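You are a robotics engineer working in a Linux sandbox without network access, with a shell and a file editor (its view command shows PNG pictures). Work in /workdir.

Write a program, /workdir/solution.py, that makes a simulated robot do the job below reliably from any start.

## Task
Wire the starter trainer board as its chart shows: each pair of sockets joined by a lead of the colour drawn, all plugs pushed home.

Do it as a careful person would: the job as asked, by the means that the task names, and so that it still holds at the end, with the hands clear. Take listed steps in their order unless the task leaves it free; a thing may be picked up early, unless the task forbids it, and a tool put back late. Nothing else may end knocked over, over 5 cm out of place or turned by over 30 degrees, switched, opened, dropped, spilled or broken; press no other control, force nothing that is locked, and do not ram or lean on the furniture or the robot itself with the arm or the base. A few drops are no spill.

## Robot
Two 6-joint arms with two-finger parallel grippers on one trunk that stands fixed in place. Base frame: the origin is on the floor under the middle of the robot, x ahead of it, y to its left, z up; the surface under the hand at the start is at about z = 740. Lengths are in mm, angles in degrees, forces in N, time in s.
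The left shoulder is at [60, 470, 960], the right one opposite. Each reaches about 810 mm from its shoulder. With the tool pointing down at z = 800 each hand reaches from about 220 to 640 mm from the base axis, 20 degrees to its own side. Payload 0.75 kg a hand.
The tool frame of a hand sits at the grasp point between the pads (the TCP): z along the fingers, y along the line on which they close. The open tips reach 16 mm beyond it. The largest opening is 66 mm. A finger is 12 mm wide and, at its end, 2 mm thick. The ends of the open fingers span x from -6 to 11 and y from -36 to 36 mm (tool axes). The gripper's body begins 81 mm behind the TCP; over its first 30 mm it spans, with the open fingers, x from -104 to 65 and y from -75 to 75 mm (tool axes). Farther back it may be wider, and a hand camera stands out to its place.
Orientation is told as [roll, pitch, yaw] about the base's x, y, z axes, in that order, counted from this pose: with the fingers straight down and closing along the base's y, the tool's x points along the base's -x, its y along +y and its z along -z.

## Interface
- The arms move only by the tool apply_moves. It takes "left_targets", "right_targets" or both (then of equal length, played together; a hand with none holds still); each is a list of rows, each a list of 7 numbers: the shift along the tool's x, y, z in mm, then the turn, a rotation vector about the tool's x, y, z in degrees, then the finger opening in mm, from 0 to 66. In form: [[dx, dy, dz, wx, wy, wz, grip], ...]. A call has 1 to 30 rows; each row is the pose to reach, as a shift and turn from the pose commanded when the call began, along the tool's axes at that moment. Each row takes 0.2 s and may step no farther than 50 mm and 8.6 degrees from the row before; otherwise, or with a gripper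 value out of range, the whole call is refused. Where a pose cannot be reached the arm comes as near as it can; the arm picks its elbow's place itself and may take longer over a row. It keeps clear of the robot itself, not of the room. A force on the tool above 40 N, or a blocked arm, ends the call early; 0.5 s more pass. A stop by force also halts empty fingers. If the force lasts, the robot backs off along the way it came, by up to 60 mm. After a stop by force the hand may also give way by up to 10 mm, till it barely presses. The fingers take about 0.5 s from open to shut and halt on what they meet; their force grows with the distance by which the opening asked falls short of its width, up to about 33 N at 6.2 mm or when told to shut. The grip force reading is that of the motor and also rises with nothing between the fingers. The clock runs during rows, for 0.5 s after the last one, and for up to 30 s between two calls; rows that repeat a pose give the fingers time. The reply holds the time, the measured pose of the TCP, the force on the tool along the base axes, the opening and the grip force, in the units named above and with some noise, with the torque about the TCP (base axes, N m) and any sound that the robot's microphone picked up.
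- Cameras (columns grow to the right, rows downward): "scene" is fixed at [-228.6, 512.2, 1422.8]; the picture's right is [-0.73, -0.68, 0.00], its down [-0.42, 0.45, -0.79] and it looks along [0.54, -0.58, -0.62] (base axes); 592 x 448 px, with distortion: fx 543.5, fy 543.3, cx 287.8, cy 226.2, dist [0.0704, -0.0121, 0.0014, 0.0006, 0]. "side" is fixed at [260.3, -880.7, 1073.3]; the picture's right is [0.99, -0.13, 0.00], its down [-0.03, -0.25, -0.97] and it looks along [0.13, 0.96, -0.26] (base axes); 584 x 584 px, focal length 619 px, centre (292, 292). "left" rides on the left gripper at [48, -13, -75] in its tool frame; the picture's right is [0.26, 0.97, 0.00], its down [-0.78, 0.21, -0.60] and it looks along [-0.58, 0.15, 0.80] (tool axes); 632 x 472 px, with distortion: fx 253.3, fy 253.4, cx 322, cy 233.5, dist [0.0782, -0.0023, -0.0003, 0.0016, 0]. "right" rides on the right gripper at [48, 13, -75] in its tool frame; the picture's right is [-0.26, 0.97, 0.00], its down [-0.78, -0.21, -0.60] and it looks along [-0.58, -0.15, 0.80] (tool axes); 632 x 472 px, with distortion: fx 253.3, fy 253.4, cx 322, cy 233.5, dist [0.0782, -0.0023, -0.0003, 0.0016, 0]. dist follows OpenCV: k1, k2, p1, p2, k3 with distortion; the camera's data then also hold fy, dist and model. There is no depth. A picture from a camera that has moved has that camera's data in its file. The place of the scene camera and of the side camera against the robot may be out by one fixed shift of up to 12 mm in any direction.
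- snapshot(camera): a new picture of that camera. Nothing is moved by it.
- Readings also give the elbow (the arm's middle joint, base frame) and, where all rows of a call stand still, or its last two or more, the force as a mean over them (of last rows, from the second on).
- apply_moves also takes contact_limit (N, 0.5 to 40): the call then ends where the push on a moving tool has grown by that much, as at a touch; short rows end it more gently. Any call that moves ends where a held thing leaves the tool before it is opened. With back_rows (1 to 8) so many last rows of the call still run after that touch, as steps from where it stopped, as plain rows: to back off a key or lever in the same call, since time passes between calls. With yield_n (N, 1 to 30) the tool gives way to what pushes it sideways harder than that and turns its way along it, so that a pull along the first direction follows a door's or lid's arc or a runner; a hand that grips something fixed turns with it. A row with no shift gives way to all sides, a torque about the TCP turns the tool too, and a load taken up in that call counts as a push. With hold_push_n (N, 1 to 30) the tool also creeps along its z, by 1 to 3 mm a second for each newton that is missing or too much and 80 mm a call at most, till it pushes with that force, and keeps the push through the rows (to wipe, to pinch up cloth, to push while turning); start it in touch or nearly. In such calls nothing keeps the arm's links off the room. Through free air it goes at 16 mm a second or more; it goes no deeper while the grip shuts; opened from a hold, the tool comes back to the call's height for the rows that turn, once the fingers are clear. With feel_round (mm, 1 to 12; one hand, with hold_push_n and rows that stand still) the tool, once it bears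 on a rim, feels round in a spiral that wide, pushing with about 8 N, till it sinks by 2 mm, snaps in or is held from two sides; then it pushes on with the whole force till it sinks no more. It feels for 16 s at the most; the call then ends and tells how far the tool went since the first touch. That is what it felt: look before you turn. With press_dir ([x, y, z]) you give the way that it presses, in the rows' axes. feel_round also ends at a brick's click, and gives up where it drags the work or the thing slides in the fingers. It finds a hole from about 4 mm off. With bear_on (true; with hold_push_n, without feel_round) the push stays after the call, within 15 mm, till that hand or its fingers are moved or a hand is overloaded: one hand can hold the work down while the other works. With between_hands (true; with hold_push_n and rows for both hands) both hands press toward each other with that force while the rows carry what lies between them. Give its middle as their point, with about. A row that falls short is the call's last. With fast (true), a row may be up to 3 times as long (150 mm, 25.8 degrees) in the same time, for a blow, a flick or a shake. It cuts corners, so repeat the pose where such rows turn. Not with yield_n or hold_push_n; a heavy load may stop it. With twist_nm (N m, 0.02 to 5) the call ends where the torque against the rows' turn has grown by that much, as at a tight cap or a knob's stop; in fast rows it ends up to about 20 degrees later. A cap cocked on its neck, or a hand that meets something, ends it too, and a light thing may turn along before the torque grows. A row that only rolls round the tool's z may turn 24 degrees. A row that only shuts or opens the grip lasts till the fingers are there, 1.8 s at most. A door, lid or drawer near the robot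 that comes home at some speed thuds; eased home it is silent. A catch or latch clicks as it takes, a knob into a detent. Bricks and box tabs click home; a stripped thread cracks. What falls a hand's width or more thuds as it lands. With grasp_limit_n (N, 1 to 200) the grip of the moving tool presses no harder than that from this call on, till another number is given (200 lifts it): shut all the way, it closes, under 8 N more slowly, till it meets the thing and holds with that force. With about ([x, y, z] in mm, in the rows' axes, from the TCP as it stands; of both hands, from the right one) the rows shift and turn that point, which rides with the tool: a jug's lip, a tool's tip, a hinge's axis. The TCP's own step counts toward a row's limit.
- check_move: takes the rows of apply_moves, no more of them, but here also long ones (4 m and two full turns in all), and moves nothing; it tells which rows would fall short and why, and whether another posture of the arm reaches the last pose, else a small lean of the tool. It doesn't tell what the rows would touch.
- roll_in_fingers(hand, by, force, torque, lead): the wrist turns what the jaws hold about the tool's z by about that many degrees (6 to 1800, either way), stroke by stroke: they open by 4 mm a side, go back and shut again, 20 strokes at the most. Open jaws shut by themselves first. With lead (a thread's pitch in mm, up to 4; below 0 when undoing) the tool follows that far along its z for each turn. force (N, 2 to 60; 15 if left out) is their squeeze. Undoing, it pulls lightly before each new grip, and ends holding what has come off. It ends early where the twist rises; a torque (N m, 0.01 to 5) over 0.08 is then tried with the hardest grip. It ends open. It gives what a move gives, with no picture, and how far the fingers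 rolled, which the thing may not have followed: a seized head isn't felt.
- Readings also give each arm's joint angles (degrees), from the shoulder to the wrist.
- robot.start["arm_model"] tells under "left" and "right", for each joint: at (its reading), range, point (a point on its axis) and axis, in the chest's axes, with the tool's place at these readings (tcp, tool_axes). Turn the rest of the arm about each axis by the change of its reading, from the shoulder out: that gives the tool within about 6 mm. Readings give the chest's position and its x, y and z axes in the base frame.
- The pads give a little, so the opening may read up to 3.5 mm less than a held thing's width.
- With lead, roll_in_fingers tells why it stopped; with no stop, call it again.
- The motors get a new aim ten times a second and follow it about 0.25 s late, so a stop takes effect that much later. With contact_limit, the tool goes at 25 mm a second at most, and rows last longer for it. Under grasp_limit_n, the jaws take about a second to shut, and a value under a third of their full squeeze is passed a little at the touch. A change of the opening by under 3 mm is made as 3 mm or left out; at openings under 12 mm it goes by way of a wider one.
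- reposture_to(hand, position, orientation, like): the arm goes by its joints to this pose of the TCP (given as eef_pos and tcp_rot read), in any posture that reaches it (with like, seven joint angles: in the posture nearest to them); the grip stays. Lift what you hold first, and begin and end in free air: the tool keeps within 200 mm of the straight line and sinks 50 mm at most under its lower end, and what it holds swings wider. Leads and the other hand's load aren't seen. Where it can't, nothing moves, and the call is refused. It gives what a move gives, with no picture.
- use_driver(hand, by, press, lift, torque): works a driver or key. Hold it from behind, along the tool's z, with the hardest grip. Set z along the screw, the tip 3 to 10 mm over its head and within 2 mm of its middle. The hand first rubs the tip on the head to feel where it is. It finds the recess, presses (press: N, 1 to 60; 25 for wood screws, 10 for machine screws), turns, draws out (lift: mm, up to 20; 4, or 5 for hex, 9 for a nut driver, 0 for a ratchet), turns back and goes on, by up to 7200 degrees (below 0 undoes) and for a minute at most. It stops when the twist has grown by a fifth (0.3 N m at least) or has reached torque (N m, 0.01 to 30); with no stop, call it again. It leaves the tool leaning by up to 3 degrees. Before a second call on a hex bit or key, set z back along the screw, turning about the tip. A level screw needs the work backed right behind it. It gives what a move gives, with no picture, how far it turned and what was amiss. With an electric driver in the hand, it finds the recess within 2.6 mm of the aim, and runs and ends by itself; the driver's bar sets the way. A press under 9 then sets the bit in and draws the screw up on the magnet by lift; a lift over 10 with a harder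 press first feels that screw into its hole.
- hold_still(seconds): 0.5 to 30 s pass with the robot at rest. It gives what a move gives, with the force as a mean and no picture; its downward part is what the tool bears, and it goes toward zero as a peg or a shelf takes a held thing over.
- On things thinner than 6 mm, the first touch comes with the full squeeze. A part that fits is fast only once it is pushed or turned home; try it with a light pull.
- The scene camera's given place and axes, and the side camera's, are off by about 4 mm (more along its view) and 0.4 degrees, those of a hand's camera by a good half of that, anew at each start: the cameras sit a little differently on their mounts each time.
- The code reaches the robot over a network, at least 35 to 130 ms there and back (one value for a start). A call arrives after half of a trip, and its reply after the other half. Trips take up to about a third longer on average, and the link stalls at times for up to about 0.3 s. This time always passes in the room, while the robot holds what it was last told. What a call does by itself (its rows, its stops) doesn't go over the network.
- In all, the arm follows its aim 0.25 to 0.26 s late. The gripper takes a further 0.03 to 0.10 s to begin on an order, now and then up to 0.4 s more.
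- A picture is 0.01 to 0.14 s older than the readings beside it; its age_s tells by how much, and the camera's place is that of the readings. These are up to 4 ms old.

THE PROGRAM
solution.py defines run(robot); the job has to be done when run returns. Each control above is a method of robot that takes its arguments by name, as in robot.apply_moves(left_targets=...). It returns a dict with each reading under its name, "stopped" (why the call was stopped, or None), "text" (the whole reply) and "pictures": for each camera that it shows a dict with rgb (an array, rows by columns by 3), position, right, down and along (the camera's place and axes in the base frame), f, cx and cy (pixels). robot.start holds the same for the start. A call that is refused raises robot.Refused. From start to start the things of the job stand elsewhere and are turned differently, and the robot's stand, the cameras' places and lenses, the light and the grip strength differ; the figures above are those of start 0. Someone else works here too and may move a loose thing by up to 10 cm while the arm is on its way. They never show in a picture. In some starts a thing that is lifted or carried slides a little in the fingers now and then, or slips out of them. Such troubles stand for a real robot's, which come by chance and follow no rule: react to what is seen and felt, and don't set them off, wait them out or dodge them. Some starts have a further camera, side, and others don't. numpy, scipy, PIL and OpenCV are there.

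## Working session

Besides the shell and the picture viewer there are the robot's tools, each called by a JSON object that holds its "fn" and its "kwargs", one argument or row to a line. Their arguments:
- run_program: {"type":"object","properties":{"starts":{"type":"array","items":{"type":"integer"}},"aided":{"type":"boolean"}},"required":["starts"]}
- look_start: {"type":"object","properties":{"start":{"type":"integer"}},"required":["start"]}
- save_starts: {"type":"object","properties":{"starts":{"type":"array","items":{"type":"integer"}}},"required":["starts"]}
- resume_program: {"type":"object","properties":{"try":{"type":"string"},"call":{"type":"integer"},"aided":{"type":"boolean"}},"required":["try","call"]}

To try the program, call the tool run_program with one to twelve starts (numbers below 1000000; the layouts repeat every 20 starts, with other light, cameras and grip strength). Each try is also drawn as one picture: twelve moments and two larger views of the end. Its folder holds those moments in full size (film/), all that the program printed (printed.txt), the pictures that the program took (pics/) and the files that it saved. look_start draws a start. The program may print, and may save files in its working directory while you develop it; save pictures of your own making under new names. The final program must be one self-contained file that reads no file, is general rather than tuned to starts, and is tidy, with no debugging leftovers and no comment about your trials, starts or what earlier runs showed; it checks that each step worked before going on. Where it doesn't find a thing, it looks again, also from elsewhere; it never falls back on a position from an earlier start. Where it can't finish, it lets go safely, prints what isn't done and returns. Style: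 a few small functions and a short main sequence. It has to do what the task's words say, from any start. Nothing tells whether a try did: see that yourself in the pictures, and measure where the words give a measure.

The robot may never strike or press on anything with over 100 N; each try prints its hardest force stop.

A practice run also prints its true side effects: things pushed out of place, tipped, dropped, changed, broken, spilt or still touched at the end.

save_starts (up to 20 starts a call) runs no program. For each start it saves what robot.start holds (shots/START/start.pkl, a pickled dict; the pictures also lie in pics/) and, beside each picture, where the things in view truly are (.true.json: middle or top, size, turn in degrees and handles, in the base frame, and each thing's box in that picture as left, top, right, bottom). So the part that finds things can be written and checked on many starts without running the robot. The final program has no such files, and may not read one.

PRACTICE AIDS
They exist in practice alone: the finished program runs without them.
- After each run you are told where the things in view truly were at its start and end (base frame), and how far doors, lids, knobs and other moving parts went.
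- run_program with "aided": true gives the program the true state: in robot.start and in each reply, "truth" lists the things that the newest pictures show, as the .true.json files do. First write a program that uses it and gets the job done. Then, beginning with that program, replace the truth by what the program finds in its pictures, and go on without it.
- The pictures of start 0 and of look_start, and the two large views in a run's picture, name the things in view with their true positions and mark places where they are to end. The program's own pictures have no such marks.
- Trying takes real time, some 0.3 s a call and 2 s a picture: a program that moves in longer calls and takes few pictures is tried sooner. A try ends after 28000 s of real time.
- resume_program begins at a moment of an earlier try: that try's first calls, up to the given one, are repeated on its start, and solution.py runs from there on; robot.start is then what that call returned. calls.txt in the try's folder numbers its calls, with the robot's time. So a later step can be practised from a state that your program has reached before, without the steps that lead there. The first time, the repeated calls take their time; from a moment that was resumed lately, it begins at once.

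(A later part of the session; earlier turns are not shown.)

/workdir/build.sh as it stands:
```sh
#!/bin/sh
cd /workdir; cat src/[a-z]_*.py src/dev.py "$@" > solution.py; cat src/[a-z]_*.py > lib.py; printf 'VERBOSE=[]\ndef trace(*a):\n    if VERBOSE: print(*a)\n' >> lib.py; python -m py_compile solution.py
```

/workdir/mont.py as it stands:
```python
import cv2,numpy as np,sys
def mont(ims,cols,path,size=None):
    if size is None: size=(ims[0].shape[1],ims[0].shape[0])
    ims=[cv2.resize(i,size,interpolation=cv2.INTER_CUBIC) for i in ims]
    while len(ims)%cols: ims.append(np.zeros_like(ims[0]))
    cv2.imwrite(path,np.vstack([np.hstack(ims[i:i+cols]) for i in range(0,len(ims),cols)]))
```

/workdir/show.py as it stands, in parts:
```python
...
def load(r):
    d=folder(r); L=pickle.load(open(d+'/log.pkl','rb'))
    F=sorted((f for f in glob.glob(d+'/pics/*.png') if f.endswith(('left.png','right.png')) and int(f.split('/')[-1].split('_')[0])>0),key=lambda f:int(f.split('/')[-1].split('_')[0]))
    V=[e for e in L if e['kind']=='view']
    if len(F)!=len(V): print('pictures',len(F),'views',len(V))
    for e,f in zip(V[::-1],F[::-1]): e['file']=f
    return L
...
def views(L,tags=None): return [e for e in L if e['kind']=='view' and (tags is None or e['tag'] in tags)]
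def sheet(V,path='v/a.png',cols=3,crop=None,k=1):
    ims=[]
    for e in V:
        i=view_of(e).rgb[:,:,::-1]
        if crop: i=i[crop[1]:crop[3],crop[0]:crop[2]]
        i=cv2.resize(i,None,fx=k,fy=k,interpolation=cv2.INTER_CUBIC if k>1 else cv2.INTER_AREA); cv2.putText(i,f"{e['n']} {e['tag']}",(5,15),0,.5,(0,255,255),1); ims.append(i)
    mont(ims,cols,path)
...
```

```bash
cd /workdir && sed -n '/==== 98/,$p' runs/022_start307/trace.txt | cut -c1-150 | head -60; echo; sed -n '/==== 2/,/==== X1/p' runs/022_start314/trace.txt | cut -c1-150 | head -70
```

```text
[317 480s] ==== 98 left green
[319 484s] locate [471.73 212.12 791.91] [-0.02 -0.03  1.  ] foot [ 4.58 -1.73 -0.07] boot 90 score 0.77
[320 484s] offset 45
[322 488s] locate [471.51 211.1  791.45] [ 0.04 -0.14  0.99] foot [ 2.59  0.64 -0.22] boot 141 score 0.66
[323 490s] settle 0 [-0.24  0.04  0.89]
[324 491s] closed 10.6 [-0.05 -0.46  0.87]
[325 493s] pulled 0 [-16.41   9.68  29.11] [11.2, -8.5, -4.8]
[328 503s] TROUBLE connect forced
[330 507s] held 10.4 [1.25 0.4  1.6 ] tip [ 9.78  0.8  46.81] [-2.27  0.8   1.45] score 0.47
[330 507s] ring [-2.69 -0.51  0.  ]
[332 509s] settle 1 [ 0.18  0.07 -0.22]
[334 512s] hop 0 ring 0 pushed [ 0.56 -0.6  -1.82]
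[336 513s] held 10.4 [1.19 0.35 1.61] tip [ 9.7   0.76 46.81] [-0.09 -0.04  0.01] score 0.49
[336 513s] ring [-2.27 -0.66  0.  ]
[337 514s] settle 0 [ 0.15 -0.25  0.58]
[339 516s] hop 0 ring 0 pushed [ 0.22 -0.31 -1.82]
[341 518s] held 10.4 [1.13 0.33 1.61] tip [ 9.78  0.89 46.78] [ 0.08  0.13 -0.03] score 0.49
[341 518s] ring [-2.44 -0.44  0.  ]
[342 519s] settle 0 [-0.16  0.41  0.2 ]
[344 521s] hop 0 ring 0 pushed [ 0.87 -1.42 -1.9 ]
[346 522s] held 10.4 [0.93 0.37 1.49] tip [10.27  0.79 46.53] [ 0.49 -0.11 -0.25] score 0.49
[346 522s] ring [-2.47 -0.19  0.  ]
[348 525s] settle 1 [-0.31  0.49 -1.76]
[350 527s] hop 0 ring 0 pushed [ 0.92  1.28 -1.86]
[352 528s] held 10.4 [0.82 0.38 1.47] tip [10.48  0.69 46.44] [ 0.21 -0.1  -0.09] score 0.49
[352 528s] ring [-2.23 -0.26  0.  ]
[353 529s] settle 0 [ 0.05 -0.37  0.67]
[355 532s] hop 0 ring 0 pushed [-1.67 -1.21 -1.72]
[357 533s] held 10.4 [0.86 0.37 1.54] tip [10.38  0.85 46.54] [-0.1   0.16  0.1 ] score 0.48
[357 533s] ring [-2.31 -0.51  0.  ]
[359 535s] settle 1 [ 0.39 -0.01 -0.4 ]
[361 538s] hop 0 ring 0 pushed [ 1.65 -1.22 -1.8 ]
[363 539s] held 10.4 [0.77 0.42 1.51] tip [10.38  0.75 46.49] [ 0.   -0.09 -0.05] score 0.49
[363 539s] ring [-2.15 -0.35  0.  ]
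[368 544s] settle 4 [ 0.47 -0.05 -2.65]
[370 546s] hop 0 ring 0 pushed [ 0.22  0.68 -1.84]
[372 547s] held 10.4 [0.73 0.42 1.53] tip [10.53  0.67 46.47] [ 0.15 -0.08 -0.02] score 0.49
[372 547s] ring [-2.33 -0.47  0.  ]
[373 549s] settle 0 [-0.49 -0.24  0.04]
[375 551s] hop 0 ring 0 pushed [-1.48 -1.78 -1.66]
[376 552s] TROUBLE set_in the pin does not go in
[379 558s] held 10.4 [0.97 0.32 1.44] tip [10.42  1.09 46.45] [-1.63  1.09  1.1 ] score 0.45
[379 558s] ring [-2.3  -0.55  0.  ]
[382 562s] settle 2 [ 0.45  0.04 -0.31]
[384 564s] hop 0 ring 0 pushed [ 0.5  -0.41 -1.91]
[386 565s] held 10.4 [0.83 0.38 1.4 ] tip [10.54  0.75 46.37] [ 0.12 -0.34 -0.09] score 0.50
[386 565s] ring [-2.11 -0.46  0.  ]
[387 566s] settle 0 [-0.43 -0.39 -0.87]
[389 569s] hop 0 ring 0 pushed [-0.39 -0.84 -1.67]
[391 570s] held 10.4 [0.78 0.39 1.41] tip [10.6   0.7  46.35] [ 0.06 -0.05 -0.01] score 0.48
[391 570s] ring [-2.35 -0.69  0.  ]
[400 579s] settle 7 [-0.4   1.2  -1.38]
[402 582s] hop 0 ring 0 pushed [ 0.88 -3.16 -1.87]
[404 583s] held 10.4 [0.75 0.42 1.45] tip [10.61  0.76 46.37] [0.01 0.06 0.02] score 0.49
[404 583s] ring [-2.08 -0.43  0.  ]
[405 584s] settle 0 [-0.08 -0.16 -0.28]
[407 586s] hop 0 ring 0 pushed [ 0.75  0.85 -1.88]
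[409 588s] held 10.4 [0.72 0.42 1.48] tip [10.65  0.76 46.4 ] [ 0.04 -0.01  0.02] score 0.47
[409 588s] ring [-2.24 -0.41  0.  ]
[415 594s] settle 5 [-0.31  0.01 -1.51]

[230 354s] ==== 2 right yellow
[232 357s] locate [ 397.09 -219.68  792.03] [0.02 0.01 1.  ] foot [1.02 0.24 0.03] boot -90 score 0.66
[233 357s] offset -45
[235 360s] locate [ 396.32 -220.03  792.03] [ 0.   -0.01  1.  ] foot [0.62 0.43 0.03] boot -162 score 0.57
[238 364s] settle 2 [ 0.41 -0.1  -0.72]
[239 365s] closed 10.4 [ 0.73 -0.14 -0.78]
[240 367s] pulled 0 [-21.04  -5.65  30.14] [10.2, 4.9, -3.3]
[243 377s] TROUBLE connect forced
[245 382s] held 10.4 [ 0.07  0.57 -0.59] tip [12.58  0.31 43.68] [0.34 0.31 0.14] score 0.48
[245 382s] ring [-0.42 -0.86  0.  ]
[254 392s] settle 7 [-0.76  0.16 -1.7 ]
[256 394s] hop 0 ring 0 pushed [-1.13 -0.72 -6.17]
[257 395s] push t12 [ -1.45  -1.42 -13.03] [0.9, -0.4, 5.3] 33.1 False
[258 396s] put back [ -0.91  -0.71 -16.53] [-3.9, -4.4, 13.9]
[264 403s] locate [ 396.34 -216.16  791.85] [-0.02  0.09  1.  ] foot [ 1.38  1.3  -0.02] boot -90 score 0.09
[264 403s] TROUBLE connect the plug is not seen
[270 410s] locate [ 400.82 -211.24  791.54] [0.14 0.1  0.99] foot [ 1.09  5.99 -0.02] boot -90 score 0.22
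[271 410s] offset -45
[272 410s] offset -60
[273 410s] check right hand would fall short: row 6, 7, 8 (row 6: joint 6 at its end (1 is at the shoulder); short by 11.0 mm and 38.0 degrees; anothe
[274 410s] offset 45
[276 415s] locate [ 410.81 -218.87  790.8 ] [ 0.26 -0.03  0.96] foot [ 7.38  2.24 -0.13] boot 158 score 0.26
[277 417s] settle 0 [-0.09  0.48 -1.01]
[278 418s] closed 10.4 [-0.51  0.86 -1.43]
[279 420s] pulled 0 [-11.61   7.05  32.07] [10.3, 6.7, -5.4]
[282 429s] held 10.4 [-2.05  1.37 -1.6 ] tip [21.74  0.2  37.76] [11.21  0.2  -5.45] score 0.44
[282 429s] ring [-0.2   0.45  0.  ]
[286 433s] settle 3 [-0.44 -0.1   0.5 ]
[288 436s] hop 0 ring 0 pushed [ 0.01  0.4  -0.67]
[290 437s] held 10.4 [-2.35  1.43 -1.77] tip [22.22  0.04 37.1 ] [ 0.48 -0.16 -0.66] score 0.40
[290 437s] ring [-0.12  0.71  0.  ]
[291 438s] settle 0 [0.37 0.22 0.15]
[293 440s] hop 0 ring 0 pushed [ 0.75  0.76 -0.34]
[295 442s] held 10.4 [-2.58  1.35 -1.9 ] tip [22.67  0.18 36.54] [ 0.45  0.13 -0.56] score 0.37
[295 442s] ring [0.06 0.69 0.  ]
[299 446s] settle 3 [ 0.33  0.28 -0.91]
[301 448s] hop 0 ring 0 pushed [ 0.72 -0.94 -0.32]
[303 450s] held 10.4 [-2.84  1.51 -2.02] tip [22.96  0.18 36.05] [ 0.29  0.   -0.49] score 0.38
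[303 450s] ring [0.14 0.76 0.  ]
[305 452s] settle 1 [ 0.35 -0.06  0.35]
[307 454s] hop 0 ring 0 pushed [ 1.12  1.46 -0.06]
[309 456s] held 10.4 [-2.77  1.62 -1.94] tip [22.84  0.09 36.25] [-0.11 -0.09  0.2 ] score 0.39
[309 456s] ring [0.02 0.58 0.  ]
[318 465s] settle 7 [ 0.35 -0.5  -1.16]
[320 468s] hop 0 ring 0 pushed [-0.75  0.28  0.02]
[322 469s] held 10.4 [-2.8   1.55 -1.93] tip [22.88  0.2  36.21] [ 0.03  0.1  -0.03] score 0.38
[322 469s] ring [0.01 0.57 0.  ]
[324 471s] settle 1 [-0.58  0.06 -0.47]
[326 473s] hop 0 ring 0 pushed [ 0.97 -0.53 -0.2 ]
[328 475s] held 10.4 [-2.62  1.81 -1.76] tip [22.43 -0.04 36.78] [-0.44 -0.24  0.57] score 0.40
[328 475s] ring [0.12 0.34 0.  ]
[329 476s] settle 0 [-0.03 -0.52 -1.11]
[331 478s] hop 0 ring 0 pushed [-0.61  1.8  -0.83]
[333 480s] held 10.4 [-2.55  1.71 -1.7 ] tip [22.39 -0.01 36.91] [-0.04  0.03  0.13] score 0.40
[333 480s] ring [-0.32  0.5   0.  ]
[334 481s] settle 0 [-0.01 -0.25  0.93]
[336 483s] hop 0 ring 0 pushed [-0.96 -0.9  -0.88]
[337 484s] TROUBLE set_in the pin does not go in
[340 490s] held 10.4 [-2.42  1.6  -1.78] tip [22.35  0.08 36.95] [11.83  0.08 -6.25] score 0.47
[340 490s] ring [0. 0. 0.]
[345 496s] settle 4 [-0.31  0.27  0.47]
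[347 498s] hop 0 ring 0 pushed [ 0.14  0.66 -0.84]
[349 500s] held 10.4 [-2.48  1.61 -1.78] tip [22.3   0.07 36.95] [-0.05 -0.02 -0.01] score 0.40
[349 500s] ring [0.07 0.46 0.  ]
[350 501s] settle 0 [-0.14  0.07  0.05]
[352 503s] hop 0 ring 0 pushed [ 0.49  0.88 -1.07]
[354 505s] held 10.4 [-2.63  1.56 -1.84] tip [22.55  0.13 36.62] [ 0.25  0.06 -0.32] score 0.40
[354 505s] ring [-0.04  0.56  0.  ]
[358 509s] settle 3 [ 0.17  0.29 -1.18]
[360 511s] hop 0 ring 0 pushed [ 0.42 -0.04 -0.5 ]
```

```bash
cd /workdir && python -c "
from show import *
L=load('22_307'); A=[e for e in views(L) if e['n'] in (319,322,330,336)]
L=load('22_314'); B=[e for e in views(L) if e['n'] in (245,264,270,276,282)]
sheet(A+B,'v/a.png',3,k=.9)
"
```

```text
(no output)
```

View /workdir/v/a.png

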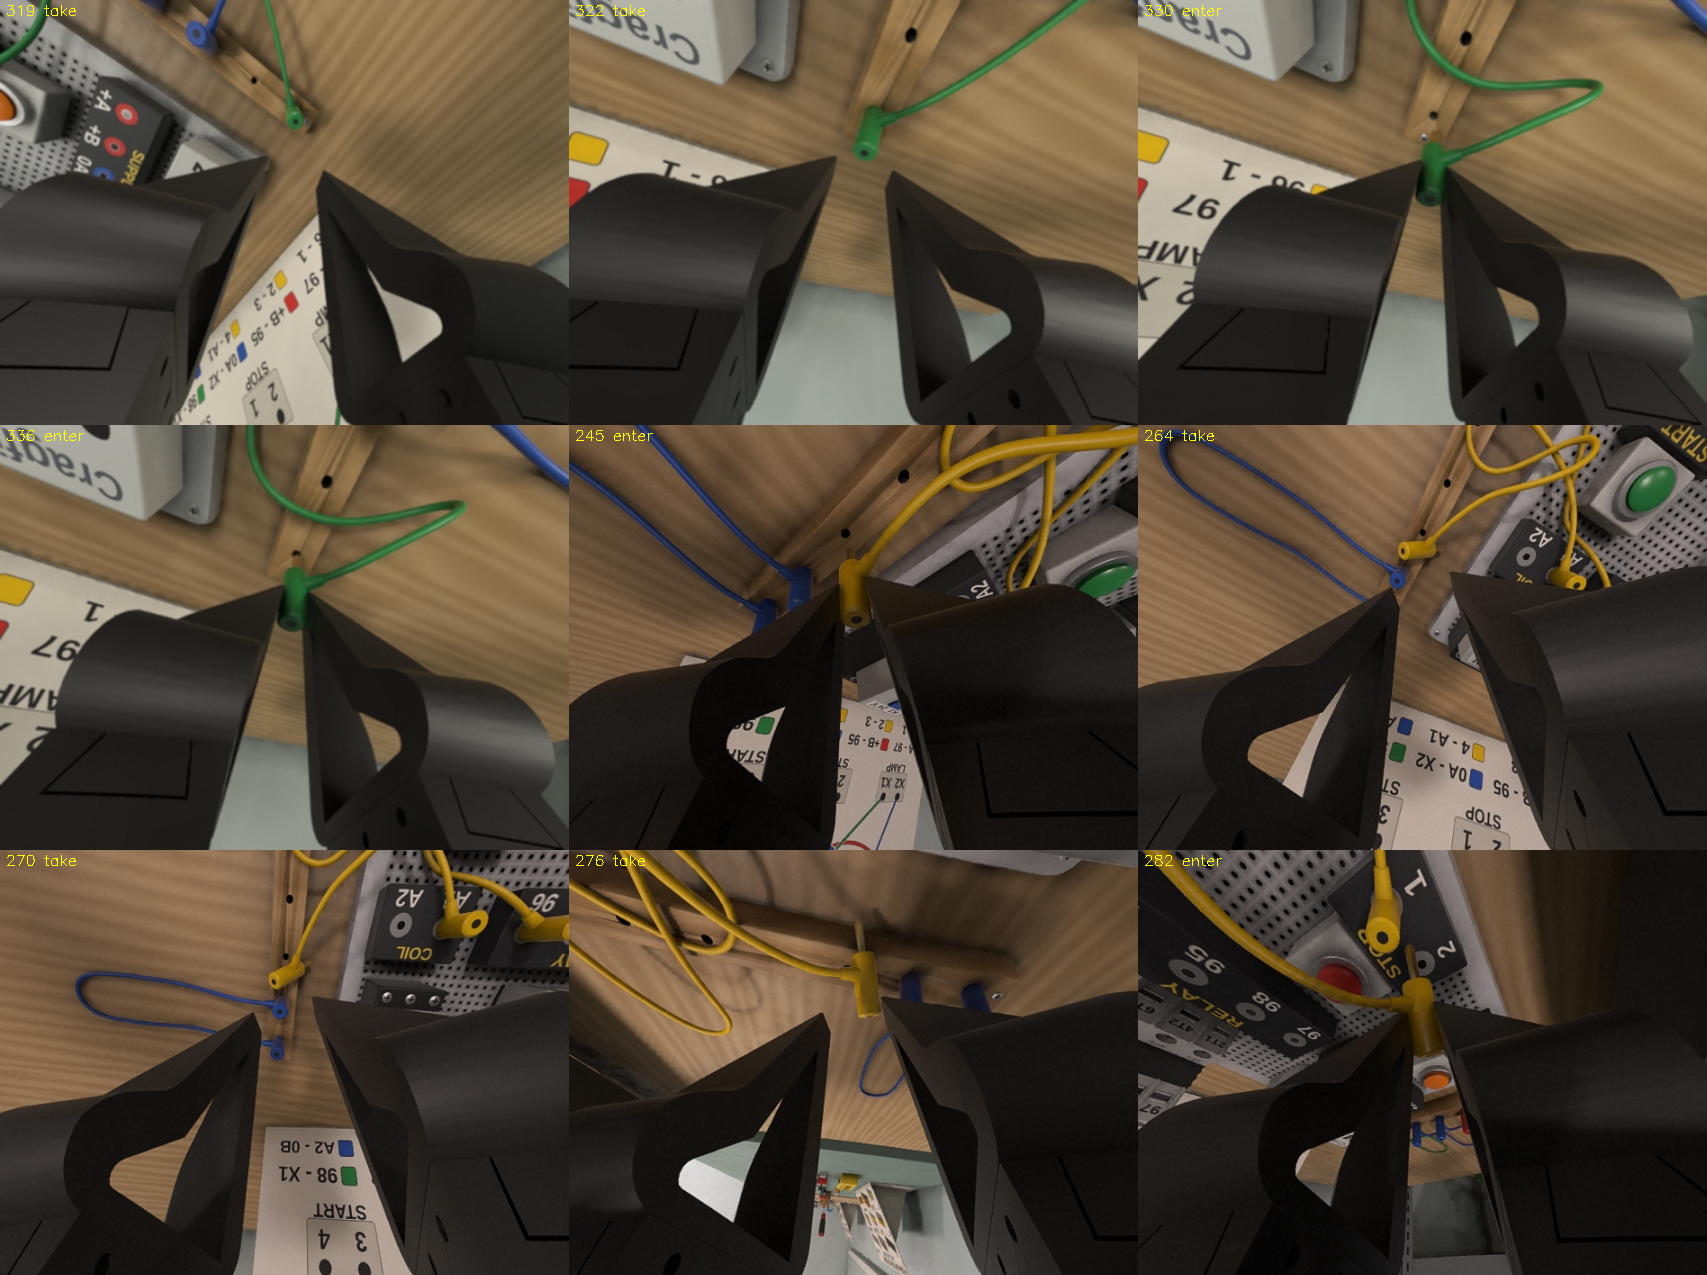

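```bash
cd /workdir && ./build.sh && mkdir -p old/b23 && cp src/*.py old/b23/ && cat stats.py
```

```text
import re,glob,collections,sys
T=collections.defaultdict(list); F=sorted(f for r in sys.argv[1:] for f in glob.glob(f'runs/{int(r):03d}_*/trace.txt'))
F=[f for f in F if '====' in open(f).read()]
for f in F:
    cur=None
    for l in open(f):
        m=re.search(r'==== (\S+)',l)
        if m: cur=[0,'',None]; T[m[1]].append(cur)
        elif cur:
            if ' hop ' in l: cur[0]+=1
            if ' push ' in l and l.strip().endswith('True') and not cur[1].strip('T'): cur[1]+=re.search(r't(\d+)',l.split('push')[1])[1]
            if ' press ' in l and l.strip().endswith('True') and 'p' not in cur[1]: cur[1]+='p'+l.split('press ')[1].split()[0]
            if 'offset' in l: cur[2]=l.split('offset ')[1].split()[0]
            if 'TROUBLE' in l: cur[1]+='T'
            if 'NO SNAP' in l: cur[1]+='X'
print('   ',' '.join(f.split('start')[1].split('/')[0].ljust(11) for f in F))
for k,v in T.items(): print(k.ljust(3),' '.join(f'{a}/{b}/{c}'.ljust(11) for a,b,c in v))
for f in F:
    for l in open(f):
        if '] check [' in l: print(f[5:17],re.sub(r'np.float64|[()]','',l.split('check')[1]).strip())
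```

{"fn": "run_program", "kwargs": {
  "starts": [500,501,502,503,504,505,506,507,508,509,510,511]
}}

```text
start 500: the program ran to its end; ended at 796 s after 526 calls; force stops 0; side effects: none; picture: runs/023_start500/film.png
truly, at the start (base frame, mm): red patch lead middle [237.0, 323.0, 750.0]; red banana plug middle [219.0, 220.0, 769.0], turned 180.0 degrees; red banana plug middle [255.0, 220.0, 769.0], turned 180.0 degrees; red patch lead middle [309.0, 323.0, 750.0]; red banana plug middle [291.0, 220.0, 769.0], turned 180.0 degrees; red banana plug middle [327.0, 220.0, 769.0], turned 180.0 degrees; blue patch lead middle [381.0, 323.0, 750.0]; blue banana plug middle [363.0, 220.0, 769.0], turned 180.0 degrees; blue banana plug middle [399.0, 220.0, 769.0], turned 180.0 degrees; green patch lead middle [453.0, 323.0, 750.0]; green banana plug middle [435.0, 220.0, 769.0], turned 180.0 degrees; green banana plug middle [471.0, 220.0, 769.0], turned 180.0 degrees; yellow patch lead middle [237.0, -323.0, 750.0]; yellow banana plug middle [219.0, -220.0, 769.0], turned 0.0 degrees; yellow banana plug middle [255.0, -220.0, 769.0], turned 0.0 degrees; yellow patch lead middle [309.0, -323.0, 750.0]
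truly, at the end (base frame, mm): red patch lead middle [282.0, 104.0, 766.0]; red banana plug middle [374.0, 18.0, 785.0], turned -89.0 degrees; red banana plug middle [374.0, 148.0, 785.0], turned -127.0 degrees; red patch lead middle [288.0, 29.0, 776.0]; red banana plug middle [374.0, -38.0, 785.0], turned -77.0 degrees; red banana plug middle [374.0, 120.0, 785.0], turned -32.0 degrees; blue patch lead middle [357.0, 183.0, 783.0]; blue banana plug middle [270.0, 125.0, 785.0], turned 161.0 degrees; blue banana plug middle [374.0, 92.0, 785.0], turned -153.0 degrees; green patch lead middle [368.0, 130.0, 780.0]; green banana plug middle [270.0, 95.0, 785.0], turned 122.0 degrees; green banana plug middle [374.0, -10.0, 785.0], turned 153.0 degrees; yellow patch lead middle [267.0, -124.0, 765.0]; yellow banana plug middle [270.0, -15.0, 785.0], turned -31.0 degrees; yellow banana plug middle [374.0, -66.0, 785.0], turned -47.0 degrees; yellow patch lead middle [295.0, -207.0, 770.0]

start 501: the program ran to its end; ended at 804 s after 520 calls; force stops 0; side effects: none; picture: runs/023_start501/film.png
truly, at the start (base frame, mm): red patch lead middle [237.0, 323.0, 750.0]; red banana plug middle [219.0, 220.0, 769.0], turned -180.0 degrees; red banana plug middle [255.0, 220.0, 769.0], turned 180.0 degrees; red patch lead middle [309.0, 323.0, 750.0]; red banana plug middle [291.0, 220.0, 769.0], turned -180.0 degrees; red banana plug middle [327.0, 220.0, 769.0], turned 180.0 degrees; blue patch lead middle [381.0, 323.0, 750.0]; blue banana plug middle [363.0, 220.0, 769.0], turned -180.0 degrees; blue banana plug middle [399.0, 220.0, 769.0], turned 180.0 degrees; green patch lead middle [453.0, 323.0, 750.0]; green banana plug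 middle [435.0, 220.0, 769.0], turned -180.0 degrees; green banana plug middle [471.0, 220.0, 769.0], turned 180.0 degrees; yellow patch lead middle [237.0, -323.0, 750.0]; yellow banana plug middle [219.0, -220.0, 769.0], turned 0.0 degrees; yellow banana plug middle [255.0, -220.0, 769.0], turned 0.0 degrees; yellow patch lead middle [309.0, -323.0, 750.0]
truly, at the end (base frame, mm): red patch lead middle [281.0, 104.0, 766.0]; red banana plug middle [374.0, 18.0, 785.0], turned -87.0 degrees; red banana plug middle [374.0, 148.0, 785.0], turned -127.0 degrees; red patch lead middle [288.0, 28.0, 776.0]; red banana plug middle [374.0, -38.0, 785.0], turned -73.0 degrees; red banana plug middle [374.0, 120.0, 785.0], turned -31.0 degrees; blue patch lead middle [356.0, 184.0, 782.0]; blue banana plug middle [270.0, 125.0, 785.0], turned 161.0 degrees; blue banana plug middle [374.0, 92.0, 785.0], turned -151.0 degrees; green patch lead middle [367.0, 131.0, 780.0]; green banana plug middle [270.0, 95.0, 785.0], turned 126.0 degrees; green banana plug middle [374.0, -10.0, 785.0], turned 160.0 degrees; yellow patch lead middle [260.0, -117.0, 766.0]; yellow banana plug middle [270.0, -15.0, 785.0], turned -47.0 degrees; yellow banana plug middle [374.0, -66.0, 785.0], turned -46.0 degrees; yellow patch lead middle [295.0, -206.0, 770.0]

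start 502: the program ran to its end; ended at 872 s after 547 calls; force stops 0; side effects: none; picture: runs/023_start502/film.png
truly, at the start (base frame, mm): red patch lead middle [237.0, 323.0, 750.0]; red banana plug middle [219.0, 220.0, 769.0], turned -180.0 degrees; red banana plug middle [255.0, 220.0, 769.0], turned 180.0 degrees; red patch lead middle [309.0, 323.0, 750.0]; red banana plug middle [291.0, 220.0, 769.0], turned -180.0 degrees; red banana plug middle [327.0, 220.0, 769.0], turned 180.0 degrees; blue patch lead middle [381.0, 323.0, 750.0]; blue banana plug middle [363.0, 220.0, 769.0], turned -180.0 degrees; blue banana plug middle [399.0, 220.0, 769.0], turned 180.0 degrees; green patch lead middle [453.0, 323.0, 750.0]; green banana plug middle [435.0, 220.0, 769.0], turned -180.0 degrees; green banana plug middle [471.0, 220.0, 769.0], turned 180.0 degrees; yellow patch lead middle [237.0, -323.0, 750.0]; yellow banana plug middle [219.0, -220.0, 769.0], turned 0.0 degrees; yellow banana plug middle [255.0, -220.0, 769.0], turned 0.0 degrees; yellow patch lead middle [309.0, -323.0, 750.0]
truly, at the end (base frame, mm): red patch lead middle [281.0, 104.0, 766.0]; red banana plug middle [374.0, 18.0, 785.0], turned -89.0 degrees; red banana plug middle [374.0, 148.0, 785.0], turned -126.0 degrees; red patch lead middle [288.0, 29.0, 776.0]; red banana plug middle [374.0, -38.0, 785.0], turned -77.0 degrees; red banana plug middle [374.0, 120.0, 785.0], turned -29.0 degrees; blue patch lead middle [355.0, 186.0, 781.0]; blue banana plug middle [270.0, 125.0, 785.0], turned 163.0 degrees; blue banana plug middle [374.0, 92.0, 785.0], turned -152.0 degrees; green patch lead middle [367.0, 131.0, 778.0]; green banana plug middle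 [270.0, 95.0, 785.0], turned 128.0 degrees; green banana plug middle [374.0, -10.0, 785.0], turned 155.0 degrees; yellow patch lead middle [260.0, -117.0, 766.0]; yellow banana plug middle [270.0, -15.0, 785.0], turned -45.0 degrees; yellow banana plug middle [374.0, -66.0, 785.0], turned -47.0 degrees; yellow patch lead middle [298.0, -207.0, 770.0]
503 ('NO SNAP',)

start 503: the program ran to its end; ended at 831 s after 563 calls; force stops 0; side effects: none; picture: runs/023_start503/film.png
truly, at the start (base frame, mm): red patch lead middle [237.0, 323.0, 750.0]; red banana plug middle [219.0, 220.0, 769.0], turned -180.0 degrees; red banana plug middle [255.0, 220.0, 769.0], turned 180.0 degrees; red patch lead middle [309.0, 323.0, 750.0]; red banana plug middle [291.0, 220.0, 769.0], turned -180.0 degrees; red banana plug middle [327.0, 220.0, 769.0], turned 180.0 degrees; blue patch lead middle [381.0, 323.0, 750.0]; blue banana plug middle [363.0, 220.0, 769.0], turned -180.0 degrees; blue banana plug middle [399.0, 220.0, 769.0], turned 180.0 degrees; green patch lead middle [453.0, 323.0, 750.0]; green banana plug middle [435.0, 220.0, 769.0], turned -180.0 degrees; green banana plug middle [471.0, 220.0, 769.0], turned 180.0 degrees; yellow patch lead middle [237.0, -323.0, 750.0]; yellow banana plug middle [219.0, -220.0, 769.0], turned 0.0 degrees; yellow banana plug middle [255.0, -220.0, 769.0], turned 0.0 degrees; yellow patch lead middle [309.0, -323.0, 750.0]
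truly, at the end (base frame, mm): red patch lead middle [280.0, 98.0, 771.0]; red banana plug middle [374.0, 18.0, 785.0], turned -82.0 degrees; red banana plug middle [374.0, 148.0, 785.0], turned -124.0 degrees; red patch lead middle [288.0, 29.0, 780.0]; red banana plug middle [374.0, -38.0, 785.0], turned -73.0 degrees; red banana plug middle [374.0, 120.0, 785.0], turned -31.0 degrees; blue patch lead middle [357.0, 186.0, 782.0]; blue banana plug middle [270.0, 125.0, 785.0], turned 158.0 degrees; blue banana plug middle [374.0, 92.0, 785.0], turned -149.0 degrees; green patch lead middle [368.0, 130.0, 778.0]; green banana plug middle [270.0, 95.0, 785.0], turned 121.0 degrees; green banana plug middle [374.0, -10.0, 785.0], turned 154.0 degrees; yellow patch lead middle [262.0, -120.0, 766.0]; yellow banana plug middle [270.0, -15.0, 785.0], turned -40.0 degrees; yellow banana plug middle [374.0, -66.0, 785.0], turned -48.0 degrees; yellow patch lead middle [295.0, -207.0, 770.0]

start 504: the program ran to its end; ended at 879 s after 611 calls; force stops 0; side effects: none; picture: runs/023_start504/film.png
truly, at the start (base frame, mm): red patch lead middle [237.0, 323.0, 750.0]; red banana plug middle [219.0, 220.0, 769.0], turned 180.0 degrees; red banana plug middle [255.0, 220.0, 769.0], turned 180.0 degrees; red patch lead middle [309.0, 323.0, 750.0]; red banana plug middle [291.0, 220.0, 769.0], turned 180.0 degrees; red banana plug middle [327.0, 220.0, 769.0], turned 180.0 degrees; blue patch lead middle [381.0, 323.0, 750.0]; blue banana plug middle [363.0, 220.0, 769.0], turned 180.0 degrees; blue banana plug middle [399.0, 220.0, 769.0], turned 180.0 degrees; green patch lead middle [453.0, 323.0, 750.0]; green banana plug middle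 [435.0, 220.0, 769.0], turned 180.0 degrees; green banana plug middle [471.0, 220.0, 769.0], turned 180.0 degrees; yellow patch lead middle [237.0, -323.0, 750.0]; yellow banana plug middle [219.0, -220.0, 769.0], turned 0.0 degrees; yellow banana plug middle [255.0, -220.0, 769.0], turned 0.0 degrees; yellow patch lead middle [309.0, -323.0, 750.0]
truly, at the end (base frame, mm): red patch lead middle [281.0, 109.0, 766.0]; red banana plug middle [374.0, 18.0, 785.0], turned -105.0 degrees; red banana plug middle [374.0, 148.0, 785.0], turned -125.0 degrees; red patch lead middle [288.0, 29.0, 776.0]; red banana plug middle [374.0, -38.0, 785.0], turned -78.0 degrees; red banana plug middle [374.0, 120.0, 785.0], turned -28.0 degrees; blue patch lead middle [358.0, 186.0, 785.0]; blue banana plug middle [270.0, 125.0, 785.0], turned 155.0 degrees; blue banana plug middle [374.0, 92.0, 785.0], turned -149.0 degrees; green patch lead middle [370.0, 130.0, 781.0]; green banana plug middle [270.0, 95.0, 785.0], turned 124.0 degrees; green banana plug middle [374.0, -10.0, 785.0], turned 156.0 degrees; yellow patch lead middle [266.0, -123.0, 766.0]; yellow banana plug middle [270.0, -15.0, 785.0], turned -32.0 degrees; yellow banana plug middle [374.0, -66.0, 785.0], turned -49.0 degrees; yellow patch lead middle [297.0, -210.0, 770.0]
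228 ('NO SNAP',)

start 505: the program ran to its end; ended at 810 s after 531 calls; force stops 0; side effects: none; picture: runs/023_start505/film.png
truly, at the start (base frame, mm): red patch lead middle [237.0, 323.0, 750.0]; red banana plug middle [219.0, 220.0, 769.0], turned 180.0 degrees; red banana plug middle [255.0, 220.0, 769.0], turned 180.0 degrees; red patch lead middle [309.0, 323.0, 750.0]; red banana plug middle [291.0, 220.0, 769.0], turned 180.0 degrees; red banana plug middle [327.0, 220.0, 769.0], turned 180.0 degrees; blue patch lead middle [381.0, 323.0, 750.0]; blue banana plug middle [363.0, 220.0, 769.0], turned 180.0 degrees; blue banana plug middle [399.0, 220.0, 769.0], turned 180.0 degrees; green patch lead middle [453.0, 323.0, 750.0]; green banana plug middle [435.0, 220.0, 769.0], turned 180.0 degrees; green banana plug middle [471.0, 220.0, 769.0], turned 180.0 degrees; yellow patch lead middle [237.0, -323.0, 750.0]; yellow banana plug middle [219.0, -220.0, 769.0], turned 0.0 degrees; yellow banana plug middle [255.0, -220.0, 769.0], turned 0.0 degrees; yellow patch lead middle [309.0, -323.0, 750.0]
truly, at the end (base frame, mm): red patch lead middle [281.0, 108.0, 766.0]; red banana plug middle [374.0, 18.0, 785.0], turned -102.0 degrees; red banana plug middle [374.0, 148.0, 785.0], turned -125.0 degrees; red patch lead middle [287.0, 28.0, 775.0]; red banana plug middle [374.0, -38.0, 785.0], turned -73.0 degrees; red banana plug middle [374.0, 120.0, 785.0], turned -32.0 degrees; blue patch lead middle [358.0, 185.0, 783.0]; blue banana plug middle [270.0, 125.0, 785.0], turned 159.0 degrees; blue banana plug middle [374.0, 92.0, 785.0], turned -151.0 degrees; green patch lead middle [372.0, 129.0, 779.0]; green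 banana plug middle [270.0, 95.0, 785.0], turned 122.0 degrees; green banana plug middle [374.0, -10.0, 785.0], turned 151.0 degrees; yellow patch lead middle [266.0, -124.0, 765.0]; yellow banana plug middle [270.0, -15.0, 785.0], turned -31.0 degrees; yellow banana plug middle [374.0, -66.0, 785.0], turned -46.0 degrees; yellow patch lead middle [298.0, -208.0, 770.0]

start 506: the program ran to its end; ended at 812 s after 542 calls; force stops 0; side effects: none; picture: runs/023_start506/film.png
truly, at the start (base frame, mm): red patch lead middle [237.0, 323.0, 750.0]; red banana plug middle [219.0, 220.0, 769.0], turned -180.0 degrees; red banana plug middle [255.0, 220.0, 769.0], turned 180.0 degrees; red patch lead middle [309.0, 323.0, 750.0]; red banana plug middle [291.0, 220.0, 769.0], turned -180.0 degrees; red banana plug middle [327.0, 220.0, 769.0], turned 180.0 degrees; blue patch lead middle [381.0, 323.0, 750.0]; blue banana plug middle [363.0, 220.0, 769.0], turned -180.0 degrees; blue banana plug middle [399.0, 220.0, 769.0], turned 180.0 degrees; green patch lead middle [453.0, 323.0, 750.0]; green banana plug middle [435.0, 220.0, 769.0], turned -180.0 degrees; green banana plug middle [471.0, 220.0, 769.0], turned 180.0 degrees; yellow patch lead middle [237.0, -323.0, 750.0]; yellow banana plug middle [219.0, -220.0, 769.0], turned 0.0 degrees; yellow banana plug middle [255.0, -220.0, 769.0], turned 0.0 degrees; yellow patch lead middle [309.0, -323.0, 750.0]
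truly, at the end (base frame, mm): red patch lead middle [290.0, 116.0, 766.0]; red banana plug middle [374.0, 18.0, 785.0], turned -102.0 degrees; red banana plug middle [374.0, 148.0, 785.0], turned -153.0 degrees; red patch lead middle [287.0, 28.0, 775.0]; red banana plug middle [374.0, -38.0, 785.0], turned -72.0 degrees; red banana plug middle [374.0, 120.0, 785.0], turned -32.0 degrees; blue patch lead middle [359.0, 180.0, 788.0]; blue banana plug middle [270.0, 125.0, 785.0], turned 157.0 degrees; blue banana plug middle [374.0, 92.0, 785.0], turned -150.0 degrees; green patch lead middle [372.0, 129.0, 785.0]; green banana plug middle [270.0, 95.0, 785.0], turned 122.0 degrees; green banana plug middle [374.0, -10.0, 785.0], turned 149.0 degrees; yellow patch lead middle [270.0, -127.0, 766.0]; yellow banana plug middle [270.0, -15.0, 785.0], turned -19.0 degrees; yellow banana plug middle [374.0, -66.0, 785.0], turned -46.0 degrees; yellow patch lead middle [299.0, -208.0, 770.0]

start 507: the program ran to its end; ended at 796 s after 536 calls; force stops 0; side effects: none; picture: runs/023_start507/film.png
truly, at the start (base frame, mm): red patch lead middle [237.0, 323.0, 750.0]; red banana plug middle [219.0, 220.0, 769.0], turned -180.0 degrees; red banana plug middle [255.0, 220.0, 769.0], turned 180.0 degrees; red patch lead middle [309.0, 323.0, 750.0]; red banana plug middle [291.0, 220.0, 769.0], turned -180.0 degrees; red banana plug middle [327.0, 220.0, 769.0], turned 180.0 degrees; blue patch lead middle [381.0, 323.0, 750.0]; blue banana plug middle [363.0, 220.0, 769.0], turned -180.0 degrees; blue banana plug middle [399.0, 220.0, 769.0], turned 180.0 degrees; green patch lead middle [453.0, 323.0, 750.0]; green banana plug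 middle [435.0, 220.0, 769.0], turned -180.0 degrees; green banana plug middle [471.0, 220.0, 769.0], turned 180.0 degrees; yellow patch lead middle [237.0, -323.0, 750.0]; yellow banana plug middle [219.0, -220.0, 769.0], turned 0.0 degrees; yellow banana plug middle [255.0, -220.0, 769.0], turned 0.0 degrees; yellow patch lead middle [309.0, -323.0, 750.0]
truly, at the end (base frame, mm): red patch lead middle [281.0, 104.0, 766.0]; red banana plug middle [374.0, 18.0, 785.0], turned -90.0 degrees; red banana plug middle [374.0, 148.0, 785.0], turned -125.0 degrees; red patch lead middle [288.0, 29.0, 776.0]; red banana plug middle [374.0, -38.0, 785.0], turned -73.0 degrees; red banana plug middle [374.0, 120.0, 785.0], turned -31.0 degrees; blue patch lead middle [357.0, 187.0, 781.0]; blue banana plug middle [270.0, 125.0, 785.0], turned 159.0 degrees; blue banana plug middle [374.0, 92.0, 785.0], turned -150.0 degrees; green patch lead middle [372.0, 128.0, 777.0]; green banana plug middle [270.0, 95.0, 785.0], turned 122.0 degrees; green banana plug middle [374.0, -10.0, 785.0], turned 149.0 degrees; yellow patch lead middle [266.0, -123.0, 766.0]; yellow banana plug middle [270.0, -15.0, 785.0], turned -30.0 degrees; yellow banana plug middle [374.0, -66.0, 785.0], turned -46.0 degrees; yellow patch lead middle [299.0, -207.0, 770.0]

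start 508: the program ran to its end; ended at 851 s after 553 calls; force stops 0; side effects: none; picture: runs/023_start508/film.png
truly, at the start (base frame, mm): red patch lead middle [237.0, 323.0, 750.0]; red banana plug middle [219.0, 220.0, 769.0], turned 180.0 degrees; red banana plug middle [255.0, 220.0, 769.0], turned 180.0 degrees; red patch lead middle [309.0, 323.0, 750.0]; red banana plug middle [291.0, 220.0, 769.0], turned 180.0 degrees; red banana plug middle [327.0, 220.0, 769.0], turned 180.0 degrees; blue patch lead middle [381.0, 323.0, 750.0]; blue banana plug middle [363.0, 220.0, 769.0], turned 180.0 degrees; blue banana plug middle [399.0, 220.0, 769.0], turned 180.0 degrees; green patch lead middle [453.0, 323.0, 750.0]; green banana plug middle [435.0, 220.0, 769.0], turned 180.0 degrees; green banana plug middle [471.0, 220.0, 769.0], turned 180.0 degrees; yellow patch lead middle [237.0, -323.0, 750.0]; yellow banana plug middle [219.0, -220.0, 769.0], turned 0.0 degrees; yellow banana plug middle [255.0, -220.0, 769.0], turned 0.0 degrees; yellow patch lead middle [309.0, -323.0, 750.0]
truly, at the end (base frame, mm): red patch lead middle [282.0, 108.0, 766.0]; red banana plug middle [374.0, 18.0, 785.0], turned -102.0 degrees; red banana plug middle [374.0, 148.0, 785.0], turned -127.0 degrees; red patch lead middle [287.0, 29.0, 776.0]; red banana plug middle [374.0, -38.0, 785.0], turned -78.0 degrees; red banana plug middle [374.0, 120.0, 785.0], turned -31.0 degrees; blue patch lead middle [358.0, 182.0, 780.0]; blue banana plug middle [270.0, 125.0, 785.0], turned 160.0 degrees; blue banana plug middle [374.0, 92.0, 785.0], turned -153.0 degrees; green patch lead middle [372.0, 129.0, 777.0]; green banana plug middle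 [270.0, 95.0, 785.0], turned 128.0 degrees; green banana plug middle [374.0, -10.0, 785.0], turned 151.0 degrees; yellow patch lead middle [266.0, -123.0, 765.0]; yellow banana plug middle [270.0, -15.0, 785.0], turned -32.0 degrees; yellow banana plug middle [374.0, -66.0, 785.0], turned -47.0 degrees; yellow patch lead middle [298.0, -206.0, 771.0]
503 ('NO SNAP',)

start 509: the program ran to its end; ended at 830 s after 572 calls; force stops 0; side effects: none; picture: runs/023_start509/film.png
truly, at the start (base frame, mm): red patch lead middle [237.0, 323.0, 750.0]; red banana plug middle [219.0, 220.0, 769.0], turned -180.0 degrees; red banana plug middle [255.0, 220.0, 769.0], turned 180.0 degrees; red patch lead middle [309.0, 323.0, 750.0]; red banana plug middle [291.0, 220.0, 769.0], turned -180.0 degrees; red banana plug middle [327.0, 220.0, 769.0], turned 180.0 degrees; blue patch lead middle [381.0, 323.0, 750.0]; blue banana plug middle [363.0, 220.0, 769.0], turned -180.0 degrees; blue banana plug middle [399.0, 220.0, 769.0], turned 180.0 degrees; green patch lead middle [453.0, 323.0, 750.0]; green banana plug middle [435.0, 220.0, 769.0], turned -180.0 degrees; green banana plug middle [471.0, 220.0, 769.0], turned 180.0 degrees; yellow patch lead middle [237.0, -323.0, 750.0]; yellow banana plug middle [219.0, -220.0, 769.0], turned 0.0 degrees; yellow banana plug middle [255.0, -220.0, 769.0], turned 0.0 degrees; yellow patch lead middle [309.0, -323.0, 750.0]
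truly, at the end (base frame, mm): red patch lead middle [281.0, 105.0, 766.0]; red banana plug middle [374.0, 18.0, 785.0], turned -94.0 degrees; red banana plug middle [374.0, 148.0, 785.0], turned -126.0 degrees; red patch lead middle [288.0, 28.0, 775.0]; red banana plug middle [374.0, -38.0, 785.0], turned -74.0 degrees; red banana plug middle [374.0, 120.0, 785.0], turned -31.0 degrees; blue patch lead middle [359.0, 183.0, 783.0]; blue banana plug middle [270.0, 125.0, 785.0], turned 159.0 degrees; blue banana plug middle [374.0, 92.0, 785.0], turned -151.0 degrees; green patch lead middle [369.0, 130.0, 781.0]; green banana plug middle [270.0, 95.0, 785.0], turned 122.0 degrees; green banana plug middle [374.0, -10.0, 785.0], turned 150.0 degrees; yellow patch lead middle [264.0, -121.0, 765.0]; yellow banana plug middle [270.0, -15.0, 785.0], turned -37.0 degrees; yellow banana plug middle [374.0, -66.0, 785.0], turned -47.0 degrees; yellow patch lead middle [298.0, -207.0, 770.0]

start 510: the program ran to its end; ended at 838 s after 540 calls; force stops 0; side effects: none; picture: runs/023_start510/film.png
truly, at the start (base frame, mm): red patch lead middle [237.0, 323.0, 750.0]; red banana plug middle [219.0, 220.0, 769.0], turned 180.0 degrees; red banana plug middle [255.0, 220.0, 769.0], turned 180.0 degrees; red patch lead middle [309.0, 323.0, 750.0]; red banana plug middle [291.0, 220.0, 769.0], turned 180.0 degrees; red banana plug middle [327.0, 220.0, 769.0], turned 180.0 degrees; blue patch lead middle [381.0, 323.0, 750.0]; blue banana plug middle [363.0, 220.0, 769.0], turned 180.0 degrees; blue banana plug middle [399.0, 220.0, 769.0], turned 180.0 degrees; green patch lead middle [453.0, 323.0, 750.0]; green banana plug middle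 [435.0, 220.0, 769.0], turned 180.0 degrees; green banana plug middle [471.0, 220.0, 769.0], turned 180.0 degrees; yellow patch lead middle [237.0, -323.0, 750.0]; yellow banana plug middle [219.0, -220.0, 769.0], turned 0.0 degrees; yellow banana plug middle [255.0, -220.0, 769.0], turned 0.0 degrees; yellow patch lead middle [309.0, -323.0, 750.0]
truly, at the end (base frame, mm): red patch lead middle [283.0, 110.0, 766.0]; red banana plug middle [374.0, 18.0, 785.0], turned -101.0 degrees; red banana plug middle [374.0, 148.0, 785.0], turned -129.0 degrees; red patch lead middle [288.0, 28.0, 776.0]; red banana plug middle [374.0, -38.0, 785.0], turned -73.0 degrees; red banana plug middle [374.0, 120.0, 785.0], turned -30.0 degrees; blue patch lead middle [357.0, 183.0, 783.0]; blue banana plug middle [270.0, 125.0, 785.0], turned 160.0 degrees; blue banana plug middle [374.0, 92.0, 785.0], turned -150.0 degrees; green patch lead middle [372.0, 129.0, 779.0]; green banana plug middle [270.0, 95.0, 785.0], turned 122.0 degrees; green banana plug middle [374.0, -10.0, 785.0], turned 152.0 degrees; yellow patch lead middle [261.0, -119.0, 766.0]; yellow banana plug middle [270.0, -15.0, 785.0], turned -43.0 degrees; yellow banana plug middle [374.0, -66.0, 785.0], turned -48.0 degrees; yellow patch lead middle [298.0, -207.0, 771.0]
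185 ('NO SNAP',)

start 511: the program ran to its end; ended at 790 s after 516 calls; force stops 0; side effects: none; picture: runs/023_start511/film.png
truly, at the start (base frame, mm): red patch lead middle [237.0, 323.0, 750.0]; red banana plug middle [219.0, 220.0, 769.0], turned 180.0 degrees; red banana plug middle [255.0, 220.0, 769.0], turned 180.0 degrees; red patch lead middle [309.0, 323.0, 750.0]; red banana plug middle [291.0, 220.0, 769.0], turned 180.0 degrees; red banana plug middle [327.0, 220.0, 769.0], turned 180.0 degrees; blue patch lead middle [381.0, 323.0, 750.0]; blue banana plug middle [363.0, 220.0, 769.0], turned 180.0 degrees; blue banana plug middle [399.0, 220.0, 769.0], turned 180.0 degrees; green patch lead middle [453.0, 323.0, 750.0]; green banana plug middle [435.0, 220.0, 769.0], turned 180.0 degrees; green banana plug middle [471.0, 220.0, 769.0], turned 180.0 degrees; yellow patch lead middle [237.0, -323.0, 750.0]; yellow banana plug middle [219.0, -220.0, 769.0], turned 0.0 degrees; yellow banana plug middle [255.0, -220.0, 769.0], turned 0.0 degrees; yellow patch lead middle [309.0, -323.0, 750.0]
truly, at the end (base frame, mm): red patch lead middle [281.0, 108.0, 766.0]; red banana plug middle [374.0, 18.0, 785.0], turned -104.0 degrees; red banana plug middle [374.0, 148.0, 785.0], turned -125.0 degrees; red patch lead middle [287.0, 29.0, 777.0]; red banana plug middle [374.0, -38.0, 785.0], turned -77.0 degrees; red banana plug middle [374.0, 120.0, 785.0], turned -32.0 degrees; blue patch lead middle [357.0, 185.0, 782.0]; blue banana plug middle [270.0, 125.0, 785.0], turned 160.0 degrees; blue banana plug middle [374.0, 92.0, 785.0], turned -151.0 degrees; green patch lead middle [372.0, 129.0, 779.0]; green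 banana plug middle [270.0, 95.0, 785.0], turned 122.0 degrees; green banana plug middle [374.0, -10.0, 785.0], turned 149.0 degrees; yellow patch lead middle [266.0, -123.0, 765.0]; yellow banana plug middle [270.0, -15.0, 785.0], turned -32.0 degrees; yellow banana plug middle [374.0, -66.0, 785.0], turned -48.0 degrees; yellow patch lead middle [297.0, -207.0, 770.0]
```

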